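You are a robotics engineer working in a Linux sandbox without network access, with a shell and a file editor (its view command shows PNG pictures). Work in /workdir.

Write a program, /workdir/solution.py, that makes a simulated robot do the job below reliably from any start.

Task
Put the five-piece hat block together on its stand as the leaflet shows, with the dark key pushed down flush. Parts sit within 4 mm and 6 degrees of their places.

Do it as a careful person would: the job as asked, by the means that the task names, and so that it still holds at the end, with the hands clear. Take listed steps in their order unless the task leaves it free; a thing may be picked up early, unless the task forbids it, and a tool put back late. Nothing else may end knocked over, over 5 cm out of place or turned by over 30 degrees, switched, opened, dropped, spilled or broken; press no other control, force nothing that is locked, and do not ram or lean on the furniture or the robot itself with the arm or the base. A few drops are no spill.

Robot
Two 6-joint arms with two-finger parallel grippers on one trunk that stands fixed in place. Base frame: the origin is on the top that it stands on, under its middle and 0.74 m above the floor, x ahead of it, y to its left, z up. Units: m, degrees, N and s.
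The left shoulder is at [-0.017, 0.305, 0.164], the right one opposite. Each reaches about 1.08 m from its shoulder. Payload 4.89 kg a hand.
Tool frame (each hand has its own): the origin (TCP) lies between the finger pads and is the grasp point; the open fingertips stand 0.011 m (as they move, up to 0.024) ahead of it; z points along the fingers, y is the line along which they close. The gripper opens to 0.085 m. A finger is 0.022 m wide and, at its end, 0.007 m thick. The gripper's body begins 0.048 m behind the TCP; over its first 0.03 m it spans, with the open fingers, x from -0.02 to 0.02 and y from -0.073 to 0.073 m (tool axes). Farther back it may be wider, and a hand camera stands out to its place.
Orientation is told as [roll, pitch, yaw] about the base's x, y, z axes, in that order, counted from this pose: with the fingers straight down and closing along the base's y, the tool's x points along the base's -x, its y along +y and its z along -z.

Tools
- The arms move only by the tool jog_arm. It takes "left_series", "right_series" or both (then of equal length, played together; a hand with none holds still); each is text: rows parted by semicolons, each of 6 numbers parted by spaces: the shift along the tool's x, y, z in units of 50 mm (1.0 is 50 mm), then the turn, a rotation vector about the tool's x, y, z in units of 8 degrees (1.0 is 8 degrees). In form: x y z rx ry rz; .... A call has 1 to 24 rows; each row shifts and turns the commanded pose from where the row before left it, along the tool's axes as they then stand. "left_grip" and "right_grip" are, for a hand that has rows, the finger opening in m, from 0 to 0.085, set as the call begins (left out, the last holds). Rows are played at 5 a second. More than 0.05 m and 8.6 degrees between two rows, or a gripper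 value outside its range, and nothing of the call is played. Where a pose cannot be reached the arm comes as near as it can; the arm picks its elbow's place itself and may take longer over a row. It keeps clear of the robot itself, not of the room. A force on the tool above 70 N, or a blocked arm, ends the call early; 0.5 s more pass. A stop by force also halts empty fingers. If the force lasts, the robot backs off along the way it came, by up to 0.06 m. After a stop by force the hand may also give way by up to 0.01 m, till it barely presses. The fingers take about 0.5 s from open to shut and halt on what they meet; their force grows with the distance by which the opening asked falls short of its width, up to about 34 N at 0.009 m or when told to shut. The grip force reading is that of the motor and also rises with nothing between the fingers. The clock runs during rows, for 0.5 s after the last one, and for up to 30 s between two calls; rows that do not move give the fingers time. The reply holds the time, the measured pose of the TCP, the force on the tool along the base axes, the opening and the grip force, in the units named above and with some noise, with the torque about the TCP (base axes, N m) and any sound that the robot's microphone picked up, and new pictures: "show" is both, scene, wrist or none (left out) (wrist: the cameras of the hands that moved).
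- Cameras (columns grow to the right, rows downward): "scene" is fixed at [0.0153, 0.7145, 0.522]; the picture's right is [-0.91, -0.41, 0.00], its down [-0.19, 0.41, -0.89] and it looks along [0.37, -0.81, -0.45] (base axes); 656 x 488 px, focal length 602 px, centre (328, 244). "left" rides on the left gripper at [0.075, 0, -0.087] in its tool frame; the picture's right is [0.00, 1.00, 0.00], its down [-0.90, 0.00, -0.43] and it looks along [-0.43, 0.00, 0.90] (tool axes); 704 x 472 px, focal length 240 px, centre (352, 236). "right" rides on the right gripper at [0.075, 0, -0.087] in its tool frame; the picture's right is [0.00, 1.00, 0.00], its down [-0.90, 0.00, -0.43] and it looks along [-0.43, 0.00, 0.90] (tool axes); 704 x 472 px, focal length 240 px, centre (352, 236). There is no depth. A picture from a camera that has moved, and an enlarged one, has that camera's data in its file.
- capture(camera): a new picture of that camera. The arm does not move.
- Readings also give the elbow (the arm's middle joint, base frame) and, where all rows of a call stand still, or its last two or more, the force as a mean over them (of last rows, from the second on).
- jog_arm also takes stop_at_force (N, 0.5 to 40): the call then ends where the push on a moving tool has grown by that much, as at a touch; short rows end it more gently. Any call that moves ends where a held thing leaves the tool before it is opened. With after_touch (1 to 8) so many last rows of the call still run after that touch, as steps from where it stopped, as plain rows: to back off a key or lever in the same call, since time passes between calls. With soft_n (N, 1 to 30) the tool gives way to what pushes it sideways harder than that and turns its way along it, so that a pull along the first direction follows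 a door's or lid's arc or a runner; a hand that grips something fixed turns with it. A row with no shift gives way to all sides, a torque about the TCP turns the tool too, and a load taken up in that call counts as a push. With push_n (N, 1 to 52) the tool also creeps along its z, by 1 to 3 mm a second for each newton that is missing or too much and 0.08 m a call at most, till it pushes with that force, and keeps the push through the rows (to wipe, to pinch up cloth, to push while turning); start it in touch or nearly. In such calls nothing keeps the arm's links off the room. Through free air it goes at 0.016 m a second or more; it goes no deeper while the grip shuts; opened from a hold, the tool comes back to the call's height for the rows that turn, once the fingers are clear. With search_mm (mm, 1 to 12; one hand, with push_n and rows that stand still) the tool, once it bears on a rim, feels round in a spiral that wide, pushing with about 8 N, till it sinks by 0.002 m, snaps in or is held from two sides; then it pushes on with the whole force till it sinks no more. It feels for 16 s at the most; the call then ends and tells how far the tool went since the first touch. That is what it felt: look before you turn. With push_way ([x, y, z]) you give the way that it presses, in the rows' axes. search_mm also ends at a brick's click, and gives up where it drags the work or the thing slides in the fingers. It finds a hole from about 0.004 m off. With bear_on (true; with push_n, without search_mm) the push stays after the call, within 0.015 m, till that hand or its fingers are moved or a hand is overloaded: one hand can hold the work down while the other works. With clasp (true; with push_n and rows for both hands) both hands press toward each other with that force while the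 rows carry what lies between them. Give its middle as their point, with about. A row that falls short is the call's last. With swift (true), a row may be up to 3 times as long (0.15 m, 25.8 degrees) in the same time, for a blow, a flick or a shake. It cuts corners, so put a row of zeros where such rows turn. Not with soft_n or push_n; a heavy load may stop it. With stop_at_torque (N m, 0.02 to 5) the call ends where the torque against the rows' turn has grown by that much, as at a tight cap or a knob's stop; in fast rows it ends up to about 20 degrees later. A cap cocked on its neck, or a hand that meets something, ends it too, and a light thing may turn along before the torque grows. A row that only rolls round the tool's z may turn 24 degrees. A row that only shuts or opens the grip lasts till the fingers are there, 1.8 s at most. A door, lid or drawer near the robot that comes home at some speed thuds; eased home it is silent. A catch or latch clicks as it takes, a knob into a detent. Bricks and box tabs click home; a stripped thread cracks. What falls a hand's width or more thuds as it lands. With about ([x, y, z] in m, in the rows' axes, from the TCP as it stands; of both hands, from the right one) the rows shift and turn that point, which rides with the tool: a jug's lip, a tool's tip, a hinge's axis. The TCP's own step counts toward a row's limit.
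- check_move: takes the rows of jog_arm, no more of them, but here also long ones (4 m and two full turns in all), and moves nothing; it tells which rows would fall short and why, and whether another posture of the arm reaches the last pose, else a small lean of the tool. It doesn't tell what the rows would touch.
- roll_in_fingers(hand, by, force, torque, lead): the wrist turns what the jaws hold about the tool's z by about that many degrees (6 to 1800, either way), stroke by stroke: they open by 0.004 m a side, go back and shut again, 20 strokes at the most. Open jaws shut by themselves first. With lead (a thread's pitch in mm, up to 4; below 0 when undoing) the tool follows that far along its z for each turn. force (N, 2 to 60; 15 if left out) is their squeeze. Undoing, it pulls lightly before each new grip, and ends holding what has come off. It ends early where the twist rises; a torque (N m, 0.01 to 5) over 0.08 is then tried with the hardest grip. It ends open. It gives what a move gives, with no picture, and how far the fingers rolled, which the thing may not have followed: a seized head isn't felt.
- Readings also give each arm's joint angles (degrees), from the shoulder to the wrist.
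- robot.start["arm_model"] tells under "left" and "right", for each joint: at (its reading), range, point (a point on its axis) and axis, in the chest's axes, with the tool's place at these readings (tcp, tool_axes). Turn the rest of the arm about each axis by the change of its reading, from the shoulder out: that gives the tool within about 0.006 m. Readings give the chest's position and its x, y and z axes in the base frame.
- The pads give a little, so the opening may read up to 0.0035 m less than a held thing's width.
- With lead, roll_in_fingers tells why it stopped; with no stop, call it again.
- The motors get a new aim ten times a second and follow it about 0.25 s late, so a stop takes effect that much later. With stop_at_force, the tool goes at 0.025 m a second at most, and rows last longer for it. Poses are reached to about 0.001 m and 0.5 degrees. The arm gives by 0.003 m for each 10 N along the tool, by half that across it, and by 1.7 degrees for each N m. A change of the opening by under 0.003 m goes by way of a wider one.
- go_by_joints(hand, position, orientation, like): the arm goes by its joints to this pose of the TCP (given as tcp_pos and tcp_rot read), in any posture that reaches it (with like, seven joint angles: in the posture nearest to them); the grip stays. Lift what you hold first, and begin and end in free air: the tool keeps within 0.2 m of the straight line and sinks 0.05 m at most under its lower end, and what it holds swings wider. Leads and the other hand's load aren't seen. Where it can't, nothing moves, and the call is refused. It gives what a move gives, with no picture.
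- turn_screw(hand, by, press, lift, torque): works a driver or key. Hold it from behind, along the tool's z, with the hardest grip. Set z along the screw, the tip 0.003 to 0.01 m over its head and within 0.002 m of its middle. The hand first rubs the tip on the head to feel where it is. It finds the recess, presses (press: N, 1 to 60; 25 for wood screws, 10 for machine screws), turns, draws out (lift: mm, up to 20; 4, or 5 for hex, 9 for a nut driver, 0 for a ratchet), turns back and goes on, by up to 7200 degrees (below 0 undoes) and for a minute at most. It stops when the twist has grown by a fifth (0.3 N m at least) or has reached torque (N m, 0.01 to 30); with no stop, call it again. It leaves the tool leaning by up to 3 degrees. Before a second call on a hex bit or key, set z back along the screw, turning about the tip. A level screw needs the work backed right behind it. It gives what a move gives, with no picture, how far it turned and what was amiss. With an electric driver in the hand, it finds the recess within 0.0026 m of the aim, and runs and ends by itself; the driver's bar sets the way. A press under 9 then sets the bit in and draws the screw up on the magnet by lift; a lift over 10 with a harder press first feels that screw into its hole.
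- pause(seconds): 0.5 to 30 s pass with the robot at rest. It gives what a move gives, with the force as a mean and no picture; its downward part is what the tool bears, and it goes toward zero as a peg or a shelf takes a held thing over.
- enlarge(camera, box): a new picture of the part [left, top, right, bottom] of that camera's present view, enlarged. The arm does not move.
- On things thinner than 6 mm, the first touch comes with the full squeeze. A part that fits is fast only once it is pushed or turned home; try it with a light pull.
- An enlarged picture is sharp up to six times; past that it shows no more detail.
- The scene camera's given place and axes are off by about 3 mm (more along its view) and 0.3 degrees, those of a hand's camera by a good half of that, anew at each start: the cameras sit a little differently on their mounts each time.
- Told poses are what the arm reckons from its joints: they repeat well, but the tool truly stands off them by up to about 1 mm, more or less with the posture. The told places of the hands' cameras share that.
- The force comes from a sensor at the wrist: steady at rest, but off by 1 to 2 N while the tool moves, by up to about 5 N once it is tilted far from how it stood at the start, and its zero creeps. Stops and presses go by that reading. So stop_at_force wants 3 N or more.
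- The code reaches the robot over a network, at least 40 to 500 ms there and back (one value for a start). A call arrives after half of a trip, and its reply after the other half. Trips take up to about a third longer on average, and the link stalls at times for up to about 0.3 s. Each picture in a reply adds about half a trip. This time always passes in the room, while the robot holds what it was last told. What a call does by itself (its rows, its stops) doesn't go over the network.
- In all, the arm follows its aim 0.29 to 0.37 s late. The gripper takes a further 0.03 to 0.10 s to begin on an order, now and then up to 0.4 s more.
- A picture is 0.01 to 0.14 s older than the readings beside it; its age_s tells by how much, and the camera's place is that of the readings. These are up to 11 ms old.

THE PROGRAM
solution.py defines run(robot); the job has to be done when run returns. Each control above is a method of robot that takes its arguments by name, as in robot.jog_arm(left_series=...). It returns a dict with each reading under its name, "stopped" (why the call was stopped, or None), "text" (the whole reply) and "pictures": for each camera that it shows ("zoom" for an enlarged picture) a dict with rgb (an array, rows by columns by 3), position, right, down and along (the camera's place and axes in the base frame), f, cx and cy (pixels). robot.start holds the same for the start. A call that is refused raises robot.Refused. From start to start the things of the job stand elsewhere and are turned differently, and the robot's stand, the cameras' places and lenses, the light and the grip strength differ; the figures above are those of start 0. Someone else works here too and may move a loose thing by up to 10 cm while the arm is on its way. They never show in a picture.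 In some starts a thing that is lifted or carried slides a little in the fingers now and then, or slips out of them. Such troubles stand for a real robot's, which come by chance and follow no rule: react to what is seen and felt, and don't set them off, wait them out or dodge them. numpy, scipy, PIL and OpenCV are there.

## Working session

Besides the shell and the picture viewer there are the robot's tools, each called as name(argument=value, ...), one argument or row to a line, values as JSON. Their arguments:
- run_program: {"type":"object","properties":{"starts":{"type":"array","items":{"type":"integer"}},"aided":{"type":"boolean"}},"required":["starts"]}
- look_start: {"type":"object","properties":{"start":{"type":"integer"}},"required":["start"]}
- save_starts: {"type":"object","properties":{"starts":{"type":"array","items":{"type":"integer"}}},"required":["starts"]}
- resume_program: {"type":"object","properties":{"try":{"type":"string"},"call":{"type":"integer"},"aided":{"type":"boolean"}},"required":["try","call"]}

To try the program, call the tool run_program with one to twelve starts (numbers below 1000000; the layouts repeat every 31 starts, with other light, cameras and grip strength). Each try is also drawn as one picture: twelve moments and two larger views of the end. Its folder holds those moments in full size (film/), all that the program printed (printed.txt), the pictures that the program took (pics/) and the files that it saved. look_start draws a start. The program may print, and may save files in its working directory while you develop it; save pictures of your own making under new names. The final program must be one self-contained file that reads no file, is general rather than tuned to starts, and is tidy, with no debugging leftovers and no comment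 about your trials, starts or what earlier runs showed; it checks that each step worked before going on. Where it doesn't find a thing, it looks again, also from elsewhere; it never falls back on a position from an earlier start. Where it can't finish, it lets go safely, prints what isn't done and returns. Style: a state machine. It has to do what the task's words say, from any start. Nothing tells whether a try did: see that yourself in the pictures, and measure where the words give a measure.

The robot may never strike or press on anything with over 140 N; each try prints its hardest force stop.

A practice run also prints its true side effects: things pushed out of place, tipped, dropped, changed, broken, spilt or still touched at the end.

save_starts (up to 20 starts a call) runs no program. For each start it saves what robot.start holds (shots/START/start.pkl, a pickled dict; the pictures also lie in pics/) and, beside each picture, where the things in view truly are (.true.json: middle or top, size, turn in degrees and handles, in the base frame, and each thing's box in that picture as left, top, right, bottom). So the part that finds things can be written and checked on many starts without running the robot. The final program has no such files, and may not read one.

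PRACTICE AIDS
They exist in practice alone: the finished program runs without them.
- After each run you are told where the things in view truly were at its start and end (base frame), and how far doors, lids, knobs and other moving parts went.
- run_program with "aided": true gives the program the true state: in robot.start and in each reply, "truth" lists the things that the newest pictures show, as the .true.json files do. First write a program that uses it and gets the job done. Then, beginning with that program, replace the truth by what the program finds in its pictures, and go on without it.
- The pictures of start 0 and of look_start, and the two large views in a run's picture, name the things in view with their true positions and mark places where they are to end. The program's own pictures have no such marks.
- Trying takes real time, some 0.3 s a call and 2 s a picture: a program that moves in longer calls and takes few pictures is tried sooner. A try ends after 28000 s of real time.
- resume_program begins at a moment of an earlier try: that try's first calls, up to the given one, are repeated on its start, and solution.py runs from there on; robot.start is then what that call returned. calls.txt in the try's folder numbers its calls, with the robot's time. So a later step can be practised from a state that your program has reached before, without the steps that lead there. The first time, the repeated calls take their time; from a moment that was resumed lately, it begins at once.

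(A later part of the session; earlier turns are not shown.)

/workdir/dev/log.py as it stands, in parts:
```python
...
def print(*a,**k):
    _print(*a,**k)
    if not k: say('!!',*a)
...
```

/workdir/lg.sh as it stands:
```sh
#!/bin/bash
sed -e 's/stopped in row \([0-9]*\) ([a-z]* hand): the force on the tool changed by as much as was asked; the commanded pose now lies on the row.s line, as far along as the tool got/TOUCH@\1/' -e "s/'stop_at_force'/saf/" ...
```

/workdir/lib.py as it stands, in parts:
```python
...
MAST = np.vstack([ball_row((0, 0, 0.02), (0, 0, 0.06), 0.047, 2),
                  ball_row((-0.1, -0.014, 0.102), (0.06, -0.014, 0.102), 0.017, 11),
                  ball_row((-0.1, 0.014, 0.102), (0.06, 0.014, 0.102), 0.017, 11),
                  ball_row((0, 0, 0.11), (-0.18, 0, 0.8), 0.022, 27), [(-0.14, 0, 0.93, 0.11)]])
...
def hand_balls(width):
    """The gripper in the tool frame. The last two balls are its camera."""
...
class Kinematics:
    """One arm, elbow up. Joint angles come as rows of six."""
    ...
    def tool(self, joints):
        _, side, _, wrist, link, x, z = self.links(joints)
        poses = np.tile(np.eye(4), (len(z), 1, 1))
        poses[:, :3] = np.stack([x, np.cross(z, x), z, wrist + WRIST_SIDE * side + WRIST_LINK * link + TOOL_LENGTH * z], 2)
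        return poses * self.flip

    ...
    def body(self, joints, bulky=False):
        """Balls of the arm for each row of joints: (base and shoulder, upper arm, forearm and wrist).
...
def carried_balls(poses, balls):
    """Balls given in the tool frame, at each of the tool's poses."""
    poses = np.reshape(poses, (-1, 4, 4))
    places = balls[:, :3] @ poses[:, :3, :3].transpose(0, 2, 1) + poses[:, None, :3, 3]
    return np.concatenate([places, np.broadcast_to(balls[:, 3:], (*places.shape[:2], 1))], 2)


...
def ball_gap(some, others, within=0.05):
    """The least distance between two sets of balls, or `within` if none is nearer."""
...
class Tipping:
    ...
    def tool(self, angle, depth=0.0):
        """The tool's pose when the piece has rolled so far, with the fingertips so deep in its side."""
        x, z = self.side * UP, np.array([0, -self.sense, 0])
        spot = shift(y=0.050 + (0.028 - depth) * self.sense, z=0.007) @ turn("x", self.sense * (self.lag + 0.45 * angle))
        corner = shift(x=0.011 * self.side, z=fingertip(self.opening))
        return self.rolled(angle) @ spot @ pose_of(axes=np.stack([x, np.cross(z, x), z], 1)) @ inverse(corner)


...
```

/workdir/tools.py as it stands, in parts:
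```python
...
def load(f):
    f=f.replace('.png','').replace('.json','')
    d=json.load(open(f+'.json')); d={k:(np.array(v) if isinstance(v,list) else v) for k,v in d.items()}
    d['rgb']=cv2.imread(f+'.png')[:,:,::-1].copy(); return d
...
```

run_program(
  starts=[64,65,69,70,71,74,76,77,81,82,84,89],
)

```text
start 64: the program ran to its end; ended at 955 s after 560 calls; force stops 0; side effects: none; picture: runs/022_start64/film.png
truly, at the start (base frame, m): hat block stand middle [0.352, 0.064, 0.015], turned -92.0 degrees; oval block collar middle [0.36, 0.396, 0.02], turned -89.0 degrees; brass block peg middle [0.362, 0.219, 0.032], turned 166.0 degrees; long block piece middle [0.335, -0.336, 0.063], turned 88.0 degrees; short block piece middle [0.372, -0.253, 0.063], turned 104.0 degrees; long block piece middle [0.237, -0.144, 0.063], turned 90.0 degrees; short block piece middle [0.432, -0.113, 0.063], turned -2.0 degrees; dark block key middle [0.097, 0.032, 0.032], turned 174.0 degrees; hat block leaflet middle [0.6, 0.06, 0.133], turned -90.0 degrees; collar board middle [0.345, 0.336, 0.01], turned -91.0 degrees; block piece board middle [0.35, -0.235, 0.004], turned -90.0 degrees
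truly, at the end (base frame, m): hat block stand middle [0.353, 0.064, 0.015], turned -92.0 degrees; oval block collar middle [0.352, 0.064, 0.036], turned -94.0 degrees; long block piece middle [0.35, 0.012, 0.085], turned -93.0 degrees; short block piece middle [0.289, 0.067, 0.085], turned 88.0 degrees; long block piece middle [0.354, 0.116, 0.085], turned 88.0 degrees; short block piece middle [0.415, 0.061, 0.085], turned -92.0 degrees; dark block key middle [0.353, 0.064, 0.085], turned -92.0 degrees
Setback: the peg slipped out
The peg is not where it was.
The hat block is together.

start 65: the program ran to its end; ended at 775 s after 439 calls; force stops 0; side effects: none; picture: runs/022_start65/film.png
truly, at the start (base frame, m): hat block stand middle [0.208, 0.06, 0.015], turned 94.0 degrees; oval block collar middle [0.35, 0.335, 0.02], turned -90.0 degrees; brass block peg middle [0.425, 0.175, 0.024], turned 53.0 degrees; long block piece middle [0.405, -0.406, 0.061], turned 52.0 degrees; short block piece middle [0.559, -0.245, 0.055], turned 61.0 degrees; long block piece middle [0.208, -0.299, 0.063], turned 143.0 degrees; short block piece middle [0.16, -0.16, 0.055], turned 88.0 degrees; dark block key middle [0.374, -0.153, 0.063], turned 19.0 degrees; hat block leaflet middle [0.6, 0.06, 0.133], turned -90.0 degrees; collar board middle [0.35, 0.335, 0.01], turned -90.0 degrees; block piece board middle [0.35, -0.235, 0.004], turned -90.0 degrees
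truly, at the end (base frame, m): hat block stand middle [0.208, 0.06, 0.015], turned 94.0 degrees; oval block collar middle [0.207, 0.06, 0.036], turned -88.0 degrees; brass block peg middle [0.208, 0.059, 0.03], turned 19.0 degrees; long block piece middle [0.205, 0.112, 0.085], turned 93.0 degrees; long block piece middle [0.212, 0.009, 0.085], turned -86.0 degrees; short block piece middle [0.271, 0.064, 0.085], turned -87.0 degrees; dark block key middle [0.208, 0.06, 0.085], turned 94.0 degrees
The hat block is together.

start 69: the program ran to its end; ended at 717 s after 431 calls; force stops 0; side effects: none; picture: runs/022_start69/film.png
truly, at the start (base frame, m): hat block stand middle [0.352, 0.053, 0.015], turned -91.0 degrees; oval block collar middle [0.35, 0.335, 0.02], turned -90.0 degrees; brass block peg middle [0.342, 0.197, 0.024], turned 128.0 degrees; long block piece middle [0.474, -0.25, 0.063], turned 75.0 degrees; short block piece middle [0.339, -0.233, 0.063], turned -152.0 degrees; long block piece middle [0.38, -0.14, 0.063], turned 90.0 degrees; short block piece middle [0.23, -0.151, 0.063], turned -93.0 degrees; dark block key middle [0.23, -0.243, 0.04], turned -55.0 degrees; hat block leaflet middle [0.6, 0.06, 0.133], turned -90.0 degrees; block piece board middle [0.35, -0.235, 0.004], turned -90.0 degrees; collar board middle [0.35, 0.335, 0.01], turned -90.0 degrees
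truly, at the end (base frame, m): hat block stand middle [0.352, 0.054, 0.015], turned -91.0 degrees; oval block collar middle [0.351, 0.053, 0.036], turned -90.0 degrees; brass block peg middle [0.351, 0.053, 0.03], turned 117.0 degrees; long block piece middle [0.35, 0.002, 0.085], turned -90.0 degrees; short block piece middle [0.287, 0.054, 0.085], turned 89.0 degrees; long block piece middle [0.352, 0.105, 0.085], turned 89.0 degrees; short block piece middle [0.415, 0.053, 0.085], turned -90.0 degrees; dark block key middle [0.352, 0.054, 0.085], turned -91.0 degrees
The hat block is together.

start 70: the program ran to its end; ended at 750 s after 423 calls; force stops 0; side effects: none; picture: runs/022_start70/film.png
truly, at the start (base frame, m): hat block stand middle [0.339, -0.002, 0.015], turned -90.0 degrees; oval block collar middle [0.302, 0.319, 0.02], turned 156.0 degrees; brass block peg middle [0.406, 0.141, 0.024], turned 53.0 degrees; long block piece middle [0.328, -0.48, 0.059], turned -62.0 degrees; short block piece middle [0.544, -0.322, 0.022], turned -81.0 degrees; long block piece middle [0.198, -0.18, 0.063], turned -103.0 degrees; short block piece middle [0.153, -0.28, 0.059], turned 62.0 degrees; dark block key middle [0.286, -0.301, 0.063], turned 40.0 degrees; hat block leaflet middle [0.6, 0.01, 0.133], turned -90.0 degrees; block piece board middle [0.326, -0.305, 0.004], turned -92.0 degrees; collar board middle [0.343, 0.294, 0.01], turned -87.0 degrees
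truly, at the end (base frame, m): hat block stand middle [0.339, -0.002, 0.015], turned -90.0 degrees; oval block collar middle [0.339, -0.002, 0.036], turned 90.0 degrees; brass block peg middle [0.34, -0.002, 0.03], turned 37.0 degrees; long block piece middle [0.34, 0.05, 0.085], turned 90.0 degrees; short block piece middle [0.403, -0.003, 0.085], turned -90.0 degrees; long block piece middle [0.339, -0.053, 0.085], turned -91.0 degrees; short block piece middle [0.276, -0.001, 0.085], turned 90.0 degrees; dark block key middle [0.339, -0.002, 0.085], turned 90.0 degrees
The hat block is together.

start 71: the simulator could not run this start; take another

start 74: the program ran to its end; ended at 681 s after 414 calls; force stops 0; side effects: none; picture: runs/022_start74/film.png
truly, at the start (base frame, m): hat block stand middle [0.327, 0.051, 0.015], turned -90.0 degrees; oval block collar middle [0.35, 0.335, 0.02], turned -90.0 degrees; brass block peg middle [0.317, 0.201, 0.024], turned -127.0 degrees; long block piece middle [0.341, -0.395, 0.062], turned 38.0 degrees; short block piece middle [0.144, -0.152, 0.055], turned -130.0 degrees; long block piece middle [0.384, -0.139, 0.063], turned 90.0 degrees; short block piece middle [0.457, -0.232, 0.063], turned 52.0 degrees; dark block key middle [0.173, -0.273, 0.055], turned 65.0 degrees; hat block leaflet middle [0.61, 0.038, 0.133], turned -90.0 degrees; collar board middle [0.35, 0.335, 0.01], turned -90.0 degrees; block piece board middle [0.359, -0.233, 0.004], turned -90.0 degrees
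truly, at the end (base frame, m): hat block stand middle [0.327, 0.051, 0.015], turned -90.0 degrees; oval block collar middle [0.327, 0.05, 0.036], turned -90.0 degrees; long block piece middle [0.328, -0.001, 0.085], turned -90.0 degrees; short block piece middle [0.39, 0.051, 0.085], turned -90.0 degrees; long block piece middle [0.326, 0.102, 0.085], turned 90.0 degrees; short block piece middle [0.263, 0.051, 0.085], turned 91.0 degrees; dark block key middle [0.326, 0.051, 0.085], turned 90.0 degrees
The hat block is together.

start 76: the program ran to its end; ended at 987 s after 487 calls; force stops 0; side effects: none; picture: runs/022_start76/film.png
truly, at the start (base frame, m): hat block stand middle [0.301, 0.099, 0.015], turned -91.0 degrees; oval block collar middle [0.29, 0.392, 0.02], turned -91.0 degrees; brass block peg middle [0.35, 0.249, 0.024], turned -120.0 degrees; long block piece middle [0.398, -0.367, 0.058], turned -78.0 degrees; short block piece middle [0.511, -0.203, 0.022], turned -89.0 degrees; long block piece middle [0.202, -0.076, 0.063], turned -99.0 degrees; short block piece middle [0.041, -0.175, 0.055], turned 4.0 degrees; dark block key middle [0.273, -0.409, 0.027], turned -75.0 degrees; hat block leaflet middle [0.551, 0.103, 0.133], turned -90.0 degrees; block piece board middle [0.3, -0.185, 0.004], turned -90.0 degrees; collar board middle [0.29, 0.392, 0.01], turned -91.0 degrees
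truly, at the end (base frame, m): hat block stand middle [0.301, 0.099, 0.015], turned -91.0 degrees; oval block collar middle [0.3, 0.099, 0.036], turned -92.0 degrees; brass block peg middle [0.3, 0.099, 0.03], turned -148.0 degrees; long block piece middle [0.3, 0.048, 0.085], turned -91.0 degrees; short block piece middle [0.237, 0.1, 0.085], turned 89.0 degrees; long block piece middle [0.302, 0.15, 0.085], turned 89.0 degrees; short block piece middle [0.364, 0.097, 0.085], turned -91.0 degrees; dark block key middle [0.3, 0.099, 0.085], turned -91.0 degrees
The key is not where it was.
The hat block is together.

start 77: the program ran to its end; ended at 849 s after 490 calls; force stops 0; side effects: none; picture: runs/022_start77/film.png
truly, at the start (base frame, m): hat block stand middle [0.337, 0.053, 0.015], turned -101.0 degrees; oval block collar middle [0.35, 0.385, 0.02], turned -96.0 degrees; brass block peg middle [0.29, 0.216, 0.032], turned 146.0 degrees; long block piece middle [0.337, -0.38, 0.063], turned 57.0 degrees; short block piece middle [0.588, -0.22, 0.055], turned -98.0 degrees; long block piece middle [0.325, -0.16, 0.063], turned 95.0 degrees; short block piece middle [0.124, -0.249, 0.022], turned -3.0 degrees; dark block key middle [0.384, -0.255, 0.063], turned 116.0 degrees; hat block leaflet middle [0.6, 0.06, 0.133], turned -90.0 degrees; block piece board middle [0.332, -0.252, 0.004], turned -92.0 degrees; collar board middle [0.35, 0.335, 0.01], turned -90.0 degrees
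truly, at the end (base frame, m): hat block stand middle [0.337, 0.053, 0.015], turned -101.0 degrees; oval block collar middle [0.337, 0.052, 0.036], turned -102.0 degrees; brass block peg middle [0.337, 0.053, 0.03], turned 123.0 degrees; long block piece middle [0.326, 0.002, 0.085], turned -101.0 degrees; short block piece middle [0.399, 0.04, 0.085], turned -101.0 degrees; long block piece middle [0.347, 0.103, 0.085], turned 78.0 degrees; short block piece middle [0.275, 0.065, 0.085], turned 79.0 degrees; dark block key middle [0.336, 0.052, 0.085], turned 79.0 degrees
The hat block is together.

start 81: the program ran to its end; ended at 824 s after 492 calls; force stops 0; side effects: none; picture: runs/022_start81/film.png
truly, at the start (base frame, m): hat block stand middle [0.315, 0.062, 0.015], turned -93.0 degrees; oval block collar middle [0.337, 0.336, 0.02], turned -96.0 degrees; brass block peg middle [0.337, 0.336, 0.032], turned -96.0 degrees; long block piece middle [0.331, -0.368, 0.063], turned 77.0 degrees; long block piece middle [0.371, -0.139, 0.063], turned 92.0 degrees; short block piece middle [0.123, -0.158, 0.055], turned -112.0 degrees; hat block leaflet middle [0.6, 0.06, 0.133], turned -90.0 degrees; collar board middle [0.337, 0.336, 0.01], turned -96.0 degrees; block piece board middle [0.344, -0.235, 0.004], turned -88.0 degrees
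truly, at the end (base frame, m): hat block stand middle [0.315, 0.062, 0.015], turned -93.0 degrees; oval block collar middle [0.315, 0.062, 0.036], turned -92.0 degrees; long block piece middle [0.312, 0.01, 0.085], turned -93.0 degrees; short block piece middle [0.252, 0.065, 0.085], turned 86.0 degrees; long block piece middle [0.318, 0.113, 0.085], turned 86.0 degrees; short block piece middle [0.379, 0.058, 0.085], turned -93.0 degrees; dark block key middle [0.315, 0.061, 0.085], turned -94.0 degrees
Setback: the key did not come up
The key is not where it was.
The hat block is together.

start 82: the program ran to its end; ended at 1566 s after 740 calls; force stops 0; side effects: none; picture: runs/022_start82/film.png
truly, at the start (base frame, m): hat block stand middle [0.358, 0.062, 0.015], turned -88.0 degrees; oval block collar middle [0.327, 0.343, 0.02], turned -97.0 degrees; brass block peg middle [0.349, 0.196, 0.017], turned 160.0 degrees; long block piece middle [0.303, -0.37, 0.063], turned -65.0 degrees; short block piece middle [0.457, -0.347, 0.063], turned -6.0 degrees; long block piece middle [0.273, -0.115, 0.063], turned 98.0 degrees; short block piece middle [0.455, -0.224, 0.063], turned -65.0 degrees; dark block key middle [0.333, -0.221, 0.063], turned 157.0 degrees; hat block leaflet middle [0.6, 0.06, 0.133], turned -90.0 degrees; block piece board middle [0.343, -0.238, 0.004], turned -91.0 degrees; collar board middle [0.327, 0.343, 0.01], turned -97.0 degrees
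truly, at the end (base frame, m): hat block stand middle [0.358, 0.061, 0.015], turned -89.0 degrees; oval block collar middle [0.358, 0.061, 0.036], turned -89.0 degrees; long block piece middle [0.359, 0.01, 0.085], turned -88.0 degrees; short block piece middle [0.295, 0.06, 0.085], turned 91.0 degrees; long block piece middle [0.356, 0.113, 0.085], turned 92.0 degrees; short block piece middle [0.421, 0.063, 0.085], turned -89.0 degrees; dark block key middle [0.358, 0.061, 0.085], turned -89.0 degrees
Setback: the fingers met something on the way to the peg
The peg is not where it was.
Setback: the right arm was stopped on its way: stopped in row 8 (right hand): the held thing left the tool; the commanded pose is now the measured one
The key is not where it was.
Setback: the key did not come up
The key is not where it was.
Setback: the key did not come up
The key is not where it was.
The hat block is together.

start 84: the program ran to its end; ended at 1020 s after 564 calls; force stops 0; side effects: none; picture: runs/022_start84/film.png
truly, at the start (base frame, m): hat block stand middle [0.29, 0.068, 0.015], turned -93.0 degrees; oval block collar middle [0.295, 0.34, 0.02], turned -89.0 degrees; brass block peg middle [0.23, 0.193, 0.008], turned -20.0 degrees; long block piece middle [0.362, -0.389, 0.062], turned -16.0 degrees; short block piece middle [0.512, -0.216, 0.055], turned 84.0 degrees; long block piece middle [0.33, -0.14, 0.063], turned 90.0 degrees; dark block key middle [0.186, -0.108, 0.063], turned -161.0 degrees; hat block leaflet middle [0.558, 0.071, 0.133], turned -91.0 degrees; block piece board middle [0.3, -0.235, 0.004], turned -90.0 degrees; collar board middle [0.295, 0.34, 0.01], turned -89.0 degrees
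truly, at the end (base frame, m): hat block stand middle [0.29, 0.068, 0.015], turned -93.0 degrees; oval block collar middle [0.29, 0.068, 0.036], turned -95.0 degrees; brass block peg middle [0.29, 0.068, 0.03], turned 15.0 degrees; long block piece middle [0.293, 0.119, 0.085], turned 87.0 degrees; short block piece middle [0.227, 0.071, 0.085], turned 87.0 degrees; long block piece middle [0.287, 0.017, 0.085], turned -93.0 degrees; short block piece middle [0.354, 0.065, 0.085], turned -93.0 degrees; dark block key middle [0.29, 0.069, 0.085], turned -93.0 degrees
Setback: there is no place for the peg
The hat block is together.

start 89: the program ran to its end; ended at 2317 s after 1287 calls; force stops 0; side effects: none; picture: runs/022_start89/film.png
truly, at the start (base frame, m): hat block stand middle [0.319, 0.059, 0.015], turned -83.0 degrees; oval block collar middle [0.35, 0.335, 0.02], turned -90.0 degrees; brass block peg middle [0.35, 0.335, 0.032], turned -90.0 degrees; long block piece middle [0.395, -0.398, 0.061], turned -1.0 degrees; short block piece middle [0.138, -0.105, 0.022], turned 68.0 degrees; long block piece middle [0.38, -0.14, 0.063], turned 90.0 degrees; short block piece middle [0.37, -0.24, 0.063], turned -36.0 degrees; dark block key middle [0.149, -0.29, 0.032], turned -95.0 degrees; block piece board middle [0.35, -0.235, 0.004], turned -90.0 degrees; hat block leaflet middle [0.609, 0.077, 0.133], turned -91.0 degrees; collar board middle [0.35, 0.335, 0.01], turned -90.0 degrees
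truly, at the end (base frame, m): hat block stand middle [0.319, 0.059, 0.015], turned -83.0 degrees; oval block collar middle [0.319, 0.06, 0.036], turned -81.0 degrees; long block piece middle [0.325, 0.008, 0.085], turned -82.0 degrees; short block piece middle [0.381, 0.067, 0.085], turned -83.0 degrees; long block piece middle [0.311, 0.11, 0.085], turned 98.0 degrees; short block piece middle [0.257, 0.051, 0.085], turned 98.0 degrees; dark block key middle [0.283, -0.222, 0.04], turned -85.0 degrees
Setback: the fingers met something on the way to the key
Setback: the fingers met something on the way to the key
Setback: the left arm was stopped on its way: the arm fell short
Setback: the left arm was stopped on its way: the arm fell short
Setback: the left arm was stopped on its way: the arm fell short
Setback: the fingers met something on the way to the key
Setback: the fingers met something on the way to the key
Setback: the fingers met something on the way to the key
Setback: the fingers met something on the way to the key
Setback: the fingers met something on the way to the key
Setback: the fingers met something on the way to the key
Setback: the fingers met something on the way to the key
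Setback: the fingers met something on the way to the key
Setback: the fingers met something on the way to the key
Setback: the fingers met something on the way to the key
Setback: the fingers met something on the way to the key
Setback: the fingers met something on the way to the key
Setback: the fingers met something on the way to the key
Setback: the fingers met something on the way to the key
Setback: the fingers met something on the way to the key
Not done, still to be put in place: key.
```

```bash
cd /workdir && ./lg.sh 022_start89 > v/l.txt; grep -n "plan .* key" v/l.txt | head -3; n=$(grep -n "plan .* key" v/l.txt | head -1 | cut -d: -f1); sed -n "$n,+150p" v/l.txt | cut -c1-220
```

```text
426: plan right key 1 None 0.0s
427: plan left key 1 None 0.0s
428: plan right key 1 None 0.0s
 plan right key 1 None 0.0s
 plan left key 1 None 0.0s
 plan right key 1 None 0.0s
 plan left key 1 None 0.0s
 plan right key 1 None 0.0s
 plan left key 1 None 0.0s
 plan right key 1 None 0.0s
 plan left key 1 None 0.0s
 plan right key 30 None 0.1s
 plan left key 30 None 0.3s
 plan right key 30 None 0.1s
 plan left key 30 None 0.3s
 plan right key 30 None 0.1s
 plan left key 30 None 0.2s
 plan right key 30 None 0.1s
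 plan right key 1 None 0.0s
 plan left key 1 None 0.0s
 plan right key 1 None 0.0s
 plan left key 1 ('seat', '(242.3 -225.4 45.7|-180.0 -60.0 5.2)', '(317.4 59.2 30.1|0.0 0.0 8.0)', 'cost 10.9', 0.08) 0.1s
 plan left key 30 ('spot', '(146.5 -290.6 44.3|178.7 -0.0 -4.5)', '(336.7 -216.8 39.5|174.8 90.0 0.0)', 'cost 4.1', 0.08) 0.4s
== prepare real 1290s cpu 83s
 fit#62 [88, 89, 90]
 key q0.74/2.06 (203.2 -292.9 33.7|46.8 89.8 -137.8) d [-1.1 2.7 2. ] [ 1.2 0.1 -0. ]
 confirm#63 [] pie0.78/2.4 key0.71/10.8
 plan left key 1 ('spot', '(145.5 -288.2 46.3|-179.8 -0.1 175.4)', '(336.7 -216.8 39.5|174.8 90.0 0.0)', 'cost 3.9', 0.08) 0.1s
== approach real 1330s cpu 84s
 play left 3 {} grip 0.080 -> None tcp [ 200.5 -179.6 80.3] miss [-0.1 0.1 -0.1] F [ 0.5 0.2 -0.1] w 0.08
 fit#64 [92]
 key q0.69/0.57 (202.5 -292.7 33.4|-11.2 89.6 164.3) d [-0.8 0.1 -0.1] [0.2 0.2 0. ]
 at call 543
== take real 1340s cpu 84s
 play left 24 {saf: 6} -> None tcp [ 144.1 -287.6 47.4] miss [-0.6 0.6 1.2] F [1.2 0.2 0.2] w 0.08
 play left 1 {} grip 0.058 -> None tcp [ 144.8 -287.6 46.6] miss [ 0. -0.1 0.1] F [ 1. -0.5 0.4] w 0.0581
 play left 3 {} grip 0.000 -> None tcp [ 144.7 -287.8 46.9] miss [-0.1 -0.2 0.3] F [0.8 0.6 0. ] w 0.0542
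== carry real 1352s cpu 85s
 at call 551
== put real 1355s cpu 85s
 fit#65 [93]
 key q0.75/0.27 (336.5 -218.0 89.8|-173.5 89.5 11.8) d [-0.3 0.2 0.3] [ 0. -0.6 0.1]
 play left 6 {saf: 6} -> None tcp [ 279.5 -221.9 68.9] miss [ 0.2 -0. 0.5] F [ 1.3 0.3 -1.8] w 0.0542
 fit#66 [94]
 key q0.73/0.27 (336.7 -216.4 55.9|43.5 89.9 -131.1) d [-0.2 0.1 -0.2] [-0. 0.2 0. ]
 play left 1 {saf: 8} -> None tcp [ 279.5 -221.8 68.4] miss [ 0.1 0.2 -0.2] F [ 1. 0.7 -1.6] w 0.0542
 play left 2 {saf: 8} -> None tcp [ 278.9 -222.1 62.5] miss [-0.5 -0.1 -0.1] F [ 1.9 0.1 -1.6] w 0.0542
 play left 10 {saf: 6, 'soft_n': 4} -> TOUCH@7 tcp [ 278.9 -222.3 54.9] miss [-0.1 -0.1 10.1] F [ 0.7 -0.2 -1. ] w 0.0542
== release real 1375s cpu 86s
 play left 3 {} grip 0.066 -> None tcp [ 278.9 -222.3 55. ] miss [0. 0. 0.1] F [0.9 0. 0.4] w 0.0667
 at call 567
== choose real 1377s cpu 86s
 plan right key 1 None 0.0s
 plan left key 1 None 0.0s
 plan right key 1 None 0.0s
 plan left key 1 ('seat', '(241.8 -225.7 46.1|-179.9 -59.7 5.3)', '(317.4 59.2 30.1|0.0 0.0 8.0)', 'cost 10.9', 0.08) 0.1s
== prepare real 1378s cpu 86s
 fit#67 [95, 96, 97]
 key q0.81/2.08 (336.5 -215.8 41.4|122.7 89.8 -51.8) d [0.4 1. 1.5] [-0.2 -0.4 0.2]
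 confirm#68 [] pie0.88/7.1 key0.81/11.8
 plan left key 1 ('seat', '(242.2 -224.9 47.4|179.6 -60.1 5.9)', '(317.4 59.2 30.1|0.0 0.0 8.0)', 'cost 10.9', 0.08) 0.1s
== approach real 1399s cpu 87s
 play left 3 {} grip 0.080 -> None tcp [ 321.1 -210.5 183.9] miss [ 0.1 0.1 -0.1] F [ 0.8 0.3 -0.3] w 0.0807
 fit#69 [99]
 key q0.74/0.56 (337.0 -215.9 41.8|104.6 89.9 -70.2) d [0.5 0.2 0.5] [ 0.1 0.1 -0.3]
 at call 590
== take real 1410s cpu 87s
 play left 12 {saf: 6} -> the arm fell short tcp [ 218.8 -226.9 97. ] miss [-23.8 -2.4 49.1] F [-0.7 0.6 1.3] w 0.0807
 call 591 joints [ 82.7 40.4 94.3 138.3 149.8 -93.5]
!! Setback: the fingers met something on the way to the key
 at call 591
== recover real 1412s cpu 87s
 play left 3 {} grip 0.085 -> None tcp [ 218.7 -227. 97.1] miss [0. 0. 0.1] F [-0.6 0.8 1. ] w 0.085
== review real 1414s cpu 87s
 confirm#70 [] lea0.87/5.1 sta0.43/24.7 lon0.57/16.7 lon0.53/15.9 pie0.74/24.5 col0.67/19.4 col0.54/26.3 sho0.54/10.9 sho0.55/14.8 key0.67/41.7
== find real 1448s cpu 92s
 at call 612
== choose real 1448s cpu 92s
 plan right key 1 None 0.0s
 plan left key 1 None 0.0s
 plan right key 1 None 0.0s
 plan left key 1 ('seat', '(242.6 -224.5 47.9|179.8 -60.0 5.4)', '(317.4 59.2 30.1|0.0 0.0 8.0)', 'cost 10.9', 0.08) 0.2s
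== prepare real 1449s cpu 92s
 fit#71 [104, 105, 106]
 key q0.80/2.04 (338.3 -213.7 41.4|99.3 89.7 -75.2) d [ 1.3 2. -0.4] [-0.2 -0. 0.2]
 plan left key 1 ('seat', '(244.0 -222.7 47.5|179.5 -60.0 6.0)', '(317.4 59.2 30.1|0.0 0.0 8.0)', 'cost 10.8', 0.08) 0.1s
== approach real 1471s cpu 93s
 play left 3 {} grip 0.080 -> None tcp [ 265.8 -203.5 166.6] miss [ 0. 0. -0.1] F [ 0.2 1.2 -0.3] w 0.0803
 fit#72 [107]
 key q0.74/0.56 (337.1 -215.6 41.9|134.8 89.9 -40.0) d [-1.2 -1.6 0.4] [ 0.2 0. -0.3]
 at call 633
== take real 1480s cpu 93s
 play left 12 {saf: 6} -> the arm fell short tcp [ 216.6 -225.1 105.3] miss [-26.2 -0.9 57.3] F [-0.8 1.4 1. ] w 0.0803
 call 634 joints [ 82.9 39.5 94.2 136.3 150. -92.8]
!! Setback: the fingers met something on the way to the key
 at call 634
== recover real 1481s cpu 93s
 play left 3 {} grip 0.085 -> None tcp [ 216.6 -225.1 105.5] miss [0. 0. 0.] F [-0.8 1.5 0.8] w 0.085
== review real 1483s cpu 93s
 play left 7 {} -> the arm fell short tcp [ 210.3 -229.1 215.5] miss [ 65.3 31.6 -115. ] F [-0.3 1.3 0.5] w 0.085
 call 638 joints [ 83.5 30.7 89.8 124.2 150. -94. ]
!! Setback: the left arm was stopped on its way: the arm fell short
 at call 638
== recover real 1487s cpu 94s
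 play left 3 {} grip 0.085 -> None tcp [ 210.4 -229.1 215.5] miss [0. 0. 0.] F [-0.2 1.7 0.6] w 0.085
== review real 1489s cpu 94s
 play left 14 {} -> the arm fell short tcp [ 210.4 -229.1 215.5] miss [ -44.7 -307.1 -239.3] F [0.1 1.7 0.3] w 0.085
 call 641 joints [ 83.5 30.7 89.8 124.2 150. -94. ]
!! Setback: the left arm was stopped on its way: the arm fell short
 at call 641
== recover real 1492s cpu 95s
 play left 3 {} grip 0.085 -> None tcp [ 210.4 -229.1 215.5] miss [0. 0. 0.] F [-0.3 1.3 0.4] w 0.085
== review real 1494s cpu 95s
 play left 9 {} -> the arm fell short tcp [ 210.4 -229.1 215.5] miss [ 1.8 -66.4 -215.5] F [-0.3 1.4 0.8] w 0.085
 call 644 joints [ 83.5 30.7 89.8 124.2 150. -94. ]
!! Setback: the left arm was stopped on its way: the arm fell short
 at call 644
== recover real 1497s cpu 96s
 play left 3 {} grip 0.085 -> None tcp [ 210.4 -229.1 215.5] miss [0. 0. 0.] F [-0.4 1.4 0.4] w 0.085
== review real 1498s cpu 96s
 confirm#73 [] lea0.81/3.9 sta0.44/25.7 lon0.59/16.6 lon0.53/14.2 pie0.71/27.7 col0.67/16.0 col0.53/26.3 sho0.58/11.1 sho0.56/14.8 key0.67/46.7
== find real 1530s cpu 100s
 at call 662
== choose real 1530s cpu 100s
 plan right key 1 None 0.0s
 plan left key 1 None 0.0s
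 plan right key 1 None 0.0s
 plan left key 1 ('seat', '(242.8 -224.2 48.0|179.9 -60.0 5.3)', '(317.4 59.2 30.1|0.0 0.0 8.0)', 'cost 10.9', 0.08) 0.2s
== prepare real 1530s cpu 100s
 fit#74 [112, 113, 114]
 key q0.79/1.91 (336.9 -214.6 41.2|-113.4 89.9 72.1) d [-0.2 0.7 -0.7] [0.2 0. 0.3]
 plan left key 1 ('seat', '(242.6 -223.6 47.3|-179.8 -60.1 5.3)', '(317.4 59.2 30.1|0.0 0.0 8.0)', 'cost 11.2', 0.08) 0.3s
== approach real 1555s cpu 102s
 play left 3 {} grip 0.080 -> None tcp [ 326.8 -239. 136.1] miss [ 0. 0. -0.1] F [0.8 0.4 1.3] w 0.0803
 fit#75 [115]
 key q0.75/0.56 (336.9 -215.6 41.6|19.6 89.9 -155.1) d [ 0. -0.8 0.5] [-0.2 0.1 -0.2]
 at call 684
== take real 1567s cpu 102s
 play left 12 {saf: 6} -> the arm fell short tcp [ 218. -226.1 99.8] miss [-24.6 -1.8 51.9] F [-0.9 0.6 0.8] w 0.0803
 call 685 joints [ 82.7 40. 94. 136.9 149.6 -93.6]
!! Setback: the fingers met something on the way to the key
 at call 685
== recover real 1568s cpu 102s
 play left 3 {} grip 0.085 -> None tcp [ 217.8 -226.2 99.8] miss [-0.1 0. -0.1] F [-0.9 1. 0.4] w 0.085
== review real 1570s cpu 102s
 confirm#76 [] lea0.84/3.6 sta0.43/24.5 lon0.54/16.1 lon0.52/15.9 pie0.74/23.5 col0.63/17.9 col0.53/25.8 sho0.56/11.0 sho0.52/15.0 key0.65/41.8
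== find real 1606s cpu 106s
 at call 704
== choose real 1606s cpu 106s
 plan right key 1 None 0.0s
 plan left key 1 None 0.0s
 plan right key 1 None 0.0s
 plan left key 1 ('seat', '(242.6 -224.3 47.9|180.0 -59.9 5.3)', '(317.4 59.2 30.1|0.0 0.0 8.0)', 'cost 10.9', 0.08) 0.2s
== prepare real 1607s cpu 107s
```

View /workdir/runs/022_start89/film.png

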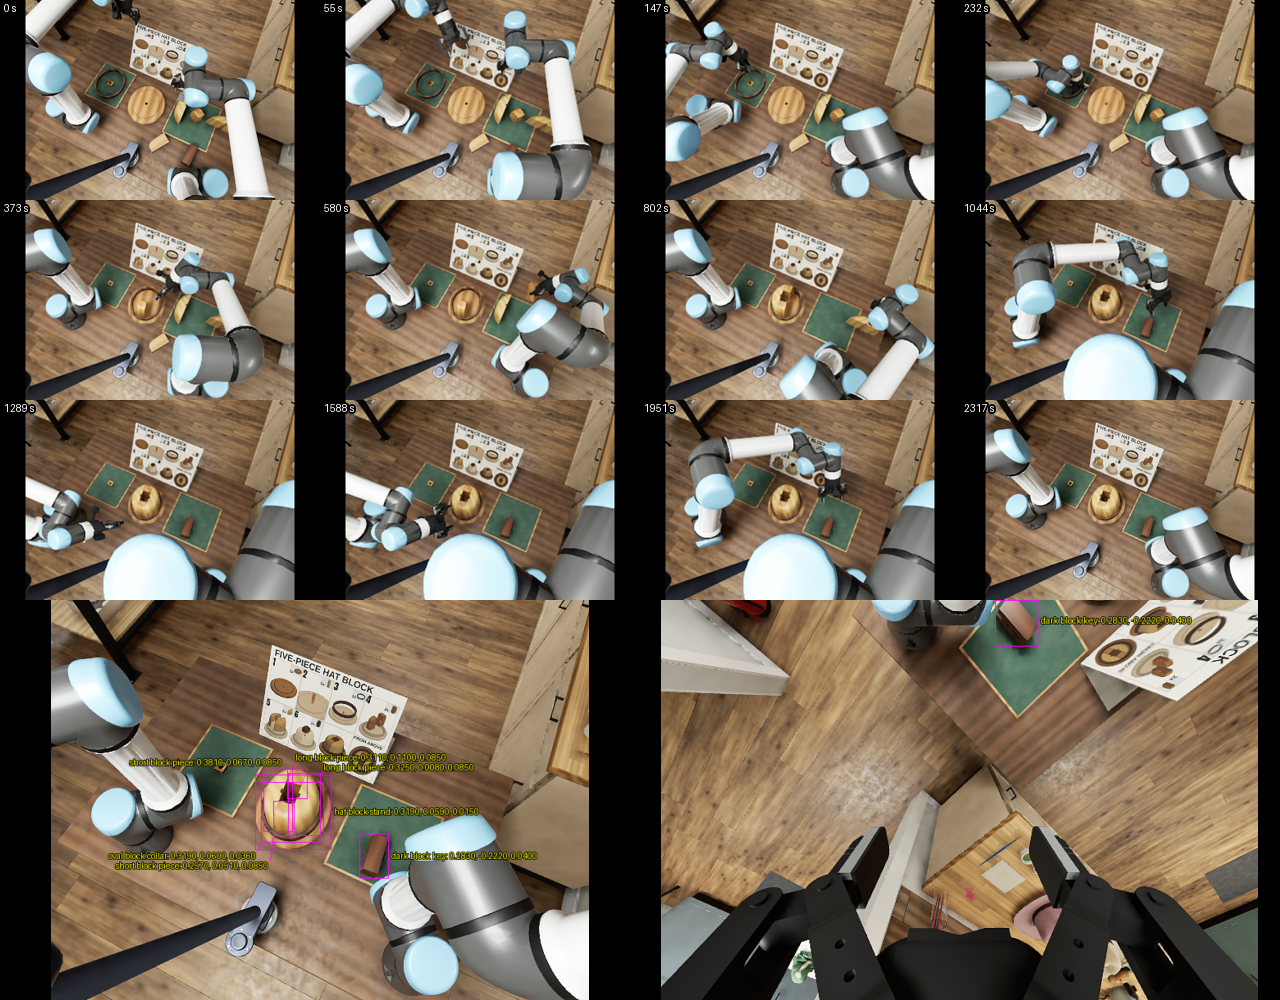

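```bash
cd /workdir && python3 - <<'EOF'
import pickle,glob,numpy as np
J=[]
for f in sorted(glob.glob('runs/02[12]_*/calls.pkl'))+sorted(glob.glob('runs/018_*/calls.pkl')):
    C=pickle.load(open(f,'rb'))
    j=np.array([np.delete(r[h+'_joint angles'],2) for n,k,r in C if isinstance(r,dict) for h in ('left','right') if h+'_joint angles' in r])
    print(f[5:17],j.min(0),j.max(0)); J.append(j)
J=np.vstack(J); print(np.unique(J[J[:,4]>140].round(),axis=0)[:60]); print(np.unique(J[J[:,4]<36].round(),axis=0)[:30])
C=pickle.load(open('runs/022_start89/calls.pkl','rb'))
print([ (j['range'],j['at']) for j in C[0][2]['arm_model']['left']['joints']] if 'joints' in C[0][2]['arm_model']['left'] else C[0][2]['arm_model']['left'])
for i in (591,638,641): print({k:v for k,v in C[i][2].items() if k!='pictures' and not k.startswith('right')})
EOF
sed -n '590,593p' runs/022_start89/calls.txt | cut -c1-300
```

```text
021_start32/ [ -61.   -56.5   29.2   29.4   40.4 -160.5] [ 91.2  40.6 155.1 177.  132.1 168.5]
021_start36/ [ -45.   -44.7   29.7   29.7   58.5 -170.4] [ 63.8  37.3 152.6 160.2 126.8 168.4]
021_start37/ [ -90.8  -55.7   17.8   24.    50.5 -169.4] [ 84.7  54.7 157.4 181.2 132.4 143.5]
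021_start41/ [ -45.1  -67.4   21.7   29.4   45.1 -170.5] [ 67.5  59.  154.8 160.1 118.2 169.3]
021_start42/ [ -45.   -50.    29.5   29.5   42.7 -157.8] [ 83.6  48.6 157.4 167.3 126.4 146. ]
021_start44/ [ -51.   -57.2   28.8   30.2   56.  -172.7] [101.5  45.2 158.5 144.4 130.4 169.5]
021_start47/ [ -70.4  -42.    27.9   30.    61.5 -168.6] [109.1  41.5 150.8 165.  124.9 168. ]
021_start48/ [ -67.5  -67.2   29.7   10.1   48.7 -172.9] [117.6  41.4 156.  149.2 138.9 173. ]
021_start49/ [ -44.9  -55.9   29.1   29.8   57.8 -172.8] [ 64.   40.  156.1 154.2 126.2 165.9]
021_start52/ [ -45.2  -49.5   29.8   29.8   56.  -168.9] [ 67.3  48.9 157.5 168.1 108.5 148.6]
021_start55/ [ -45.1  -51.9   26.2   30.5   60.  -165.8] [ 72.4  63.  156.1 145.  149.1 168.2]
021_start59/ [ -44.8  -53.8   29.3   29.5   61.5 -167.3] [ 80.5  38.9 157.9 164.6 134.  156.8]
022_start64/ [ -53.5  -46.1   29.9   29.8   37.2 -158.5] [ 67.5  38.8 158.1 184.1 117.6 163.5]
022_start65/ [ -45.2  -44.7   28.7   29.4   58.5 -162.7] [ 90.2  57.9 151.9 150.7 134.1 169.7]
022_start69/ [ -45.3  -46.9   29.8   29.6   50.7 -171.3] [ 70.3  35.9 152.3 160.7 119.7 140.6]
022_start70/ [ -69.6  -44.5   25.5   23.5   62.1 -154.2] [ 68.2  56.9 151.3 159.4 122.2 173.2]
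022_start74/ [ -45.1  -44.1   21.5   29.5   58.  -163.7] [ 68.2  63.9 152.3 156.9 111.4 171. ]
022_start76/ [ -53.3  -49.7   23.     1.1   64.3 -164.6] [106.3  53.5 152.5 176.8 129.2 158. ]
022_start77/ [ -70.9  -49.1   29.2   29.8   47.4 -154.3] [ 80.8  32.2 157.9 179.  127.6 154.8]
022_start81/ [ -57.   -60.9   24.9   18.5   40.3 -155.7] [130.6  45.6 156.3 142.2 135.1 167.8]
022_start82/ [ -45.5  -54.5   29.8   29.7   43.6 -172.3] [ 69.2  42.6 153.1 173.7 121.9 161. ]
022_start84/ [ -45.3  -46.3   25.    29.7   46.4 -160.4] [ 86.4  56.4 156.7 159.1 139.8 172.8]
022_start89/ [ -45.4  -46.    17.6   29.4   40.7 -170.3] [ 94.6  59.9 155.8 181.3 150.5 170.3]
[[  66.   19.  116.  125.  149.  102.]
 [  66.   22.  117.  130.  149.  102.]
 [  66.   25.  118.  133.  148.  101.]
 [  66.   25.  118.  134.  148.  100.]
 [  66.   25.  118.  134.  148.  101.]
 [  66.   26.  118.  133.  148.  101.]
 [  66.   26.  118.  134.  148.  101.]
 [  66.   26.  118.  134.  149.  101.]
 [  66.   26.  118.  135.  148.  100.]
 [  66.   26.  118.  135.  148.  101.]
 [  66.   30.  118.  138.  148.  101.]
 [  67.  -35.  120.  106.  142.  -91.]
 [  72.   16.  107.  103.  147.  113.]
 [  72.   26.  112.  118.  147.  113.]
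 [  75.   17.   78.   98.  145.   63.]
 [  76.   18.   98.  130.  145.  -97.]
 [  80.   37.   85.  131.  145.  -80.]
 [  81.   30.   93.  129.  145.  -85.]
 [  81.   31.   91.  126.  145.  -85.]
 [  82.  -17.  138.  118.  142. -151.]
 [  82.  -12.  116.  143.  142.  -94.]
 [  82.   23.   76.  103.  150.  -94.]
 [  82.   23.   77.  104.  150.  -94.]
 [  82.   31.   90.  125.  150.  -94.]
 [  82.   31.   90.  126.  150.  -94.]
 [  82.   31.   91.  125.  150.  -94.]
 [  82.   31.   91.  126.  150.  -94.]
 [  82.   40.   94.  137.  150.  -93.]
 [  82.   40.   94.  138.  150.  -94.]
 [  82.   40.   94.  139.  150.  -94.]
 [  82.   41.   94.  138.  150.  -94.]
 [  83.  -15.  145.  148.  144. -139.]
 [  83.  -15.  146.  148.  144. -139.]
 [  83.   23.   74.  100.  150.  -93.]
 [  83.   23.   76.  103.  150.  -94.]
 [  83.   24.   77.  103.  150.  -93.]
 [  83.   30.   88.  120.  150.  -93.]
 [  83.   31.   90.  124.  150.  -93.]
 [  83.   31.   90.  125.  150.  -94.]
 [  83.   31.   90.  126.  150.  -94.]
 [  83.   31.   91.  124.  150.  -93.]
 [  83.   31.   91.  125.  150.  -93.]
 [  83.   31.   91.  126.  150.  -94.]
 [  83.   32.   90.  124.  150.  -92.]
 [  83.   32.   90.  125.  150.  -94.]
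 [  83.   32.   90.  125.  150.  -93.]
 [  83.   32.   91.  125.  150.  -94.]
 [  83.   32.   91.  125.  150.  -93.]
 [  83.   38.   94.  135.  149.  -92.]
 [  83.   39.   93.  134.  150.  -93.]
 [  83.   39.   94.  135.  150.  -93.]
 [  83.   39.   94.  135.  150.  -92.]
 [  83.   39.   94.  136.  150.  -93.]
 [  83.   39.   94.  136.  150.  -92.]
 [  83.   40.   94.  136.  150.  -94.]
 [  83.   40.   94.  136.  150.  -93.]
 [  83.   40.   94.  137.  150.  -94.]
 [  83.   40.   94.  137.  150.  -93.]
 [  83.   40.   94.  138.  150.  -94.]
 [  83.   40.   94.  138.  150.  -93.]]
[]
{'at': [0.06, 5.5, 0.0, 84.12, 89.7, 90.04, 0.08], 'range': [[-170.0, 170.0], [-95.0, 112.0], [0.0, 0.0], [2.0, 164.0], [-66.0, 273.0], [-170.0, 170.0], [-175.0, 175.0]], 'point': [[0.06, 0.42, 0.0], [0.0599, 0.282, 0.0], [0.0599, 0.282, 0.0], [0.1007, 0.413, 0.4231], [0.4927, 0.4126, 0.4257], [0.4926, 0.2856, 0.4257], [0.5927, 0.2855, 0.3259]], 'axis': [[0.0, 0.0, -1.0], [0.001, 1.0, 0.0], [0.0, 0.0, 0.0], [0.001, 1.0, 0.0], [-0.001, -1.0, 0.0], [1.0, -0.001, 0.0016], [-0.0016, -0.0007, 1.0]], 'slides': [False, False, False, False, False, False, False], 'tcp': [0.593, 0.2856, 0.1838], 'tool_axes': [[-1.0, -0.0003, -0.0016], [-0.0003, 1.0, 0.0007], [0.0016, 0.0007, -1.0]]}
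{'stopped': None, 'time': 993.3, 'left_tcp_pos': [0.2188, -0.2269, 0.097], 'left_tcp_rot': [1.3, 59.9, -173.3], 'left_contact_force': [-0.7, 0.6, 1.3], 'left_moment': [0.08, 0.12, -0.1], 'left_width': 0.0807, 'left_grasp_force': 0.0, 'left_joint angles': [82.7, 40.4, 0.0, 94.3, 138.3, 149.8, -93.5], 'left_elbow': [0.0879, 0.1457, 0.4881], 'left hand out of reach, approached as far as the arm can': "row 4 (row 4: the arm would meet the robot's body; short by 0.006 m and 0.0 degrees)", "left joints allow a turn about the tool's z of": [0.0, -120.0], 'chest position': [0.0002, 0.0001, 0.1642], 'chest axes': [[1.0, 0.0, 0.0], [0.0, 1.0, 0.0], [0.0, 0.0, 1.0]]}
{'stopped': None, 'time': 1072.1, 'left_tcp_pos': [0.2103, -0.2291, 0.2155], 'left_tcp_rot': [0.3, 60.0, -175.2], 'left_contact_force': [-0.3, 1.3, 0.5], 'left_moment': [0.05, 0.04, -0.2], 'left_width': 0.085, 'left_grasp_force': 0.0, 'left_joint angles': [83.5, 30.7, 0.0, 89.8, 124.2, 150.0, -94.0], 'left_elbow': [0.0781, 0.204, 0.5291], 'left hand out of reach, approached as far as the arm can': "row 2 (row 2: the arm would meet the robot's body; short by 0.016 m and 2.0 degrees)", "left joints allow a turn about the tool's z of": [0.0, -120.0], 'chest position': [0.0002, 0.0001, 0.1642], 'chest axes': [[1.0, 0.0, 0.0], [0.0, 1.0, 0.0], [0.0, 0.0, 1.0]]}
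{'stopped': None, 'time': 1076.5, 'left_tcp_pos': [0.2104, -0.2291, 0.2155], 'left_tcp_rot': [0.3, 60.0, -175.2], 'left_contact_force': [0.1, 1.7, 0.3], 'left_moment': [0.01, 0.05, -0.25], 'left_width': 0.085, 'left_grasp_force': 0.1, 'left_joint angles': [83.5, 30.7, 0.0, 89.8, 124.2, 150.0, -94.0], 'left_elbow': [0.0781, 0.204, 0.5291], 'left hand out of reach, approached as far as the arm can': "row 1 (row 1: the arm would meet the robot's body; short by 0.013 m and 0.0 degrees)", "left joints allow a turn about the tool's z of": [0.0, -120.0], 'chest position': [0.0002, 0.0001, 0.1642], 'chest axes': [[1.0, 0.0, 0.0], [0.0, 1.0, 0.0], [0.0, 0.0, 1.0]]}
590 991.6 s enlarge
591 993.3 s jog_arm
592 994.5 s jog_arm
593 996.0 s jog_arm
```

```bash
cd /workdir && python3 - <<'EOF'
import pickle,glob,numpy as np
from lib import *
K=Kinematics('left')
def g(j):
    root,upper,outer=K.body(j); h=carried_balls(K.tool(j),hand_balls(.085))[0]; o=outer[0]
    return [round(1000*ball_gap(a,b,.2)) for a in (h[-2:],h[:-2]) for b in (o[:9],o[9:14],o[14:18],upper[0],MAST)]
for j in ([82.7,40.4,94.3,138.3,149.8,-93.5],[83.5,30.7,89.8,124.2,150,-94],[82,23,76,103,150,-94],[66,19,116,125,149,102],[76,18,98,130,145,-97],[83,-15,145,148,144,-139],[0,0,90,90,90,0]): print(j,g(np.array(j,float)))
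for f in sorted(glob.glob('runs/0*/calls.pkl')):
    C=pickle.load(open(f,'rb')); seen=set()
    for i,(n,k,r) in enumerate(C):
        if isinstance(r,dict):
            for key,v in r.items():
                if 'out of reach' in key:
                    h=key.split()[0]; j=np.delete(r[h+'_joint angles'],2); t=tuple((j/8).round())
                    if t not in seen: seen.add(t); print(f[5:17],i,h,j,v[:90])
EOF
```

```text
[82.7, 40.4, 94.3, 138.3, 149.8, -93.5] [38, 35, 85, 200, 200, 23, 21, -1, 200, 149]
[83.5, 30.7, 89.8, 124.2, 150, -94] [39, 35, 85, 200, 200, 22, 21, -1, 200, 199]
[82, 23, 76, 103, 150, -94] [39, 35, 85, 200, 200, 22, 21, -1, 200, 200]
[66, 19, 116, 125, 149, 102] [110, 103, 85, 200, 126, 33, 22, -1, 200, 145]
[76, 18, 98, 130, 145, -97] [44, 41, 85, 200, 200, 30, 24, -1, 200, 200]
[83, -15, 145, 148, 144, -139] [93, 93, 85, 200, 134, 22, 20, -1, 200, 76]
[0, 0, 90, 90, 90, 0] [126, 74, 73, 200, 200, 101, 45, -1, 200, 200]
013_start3/c 273 right [ 21.6 -60.6 138.9  79.8 110.1  76.9] row 9 (row 9: the arm would meet the robot's body; short by 0.004 m and 2.0 degrees)
022_start89/ 591 left [ 82.7  40.4  94.3 138.3 149.8 -93.5] row 4 (row 4: the arm would meet the robot's body; short by 0.006 m and 0.0 degrees)
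022_start89/ 638 left [ 83.5  30.7  89.8 124.2 150.  -94. ] row 2 (row 2: the arm would meet the robot's body; short by 0.016 m and 2.0 degrees)
```

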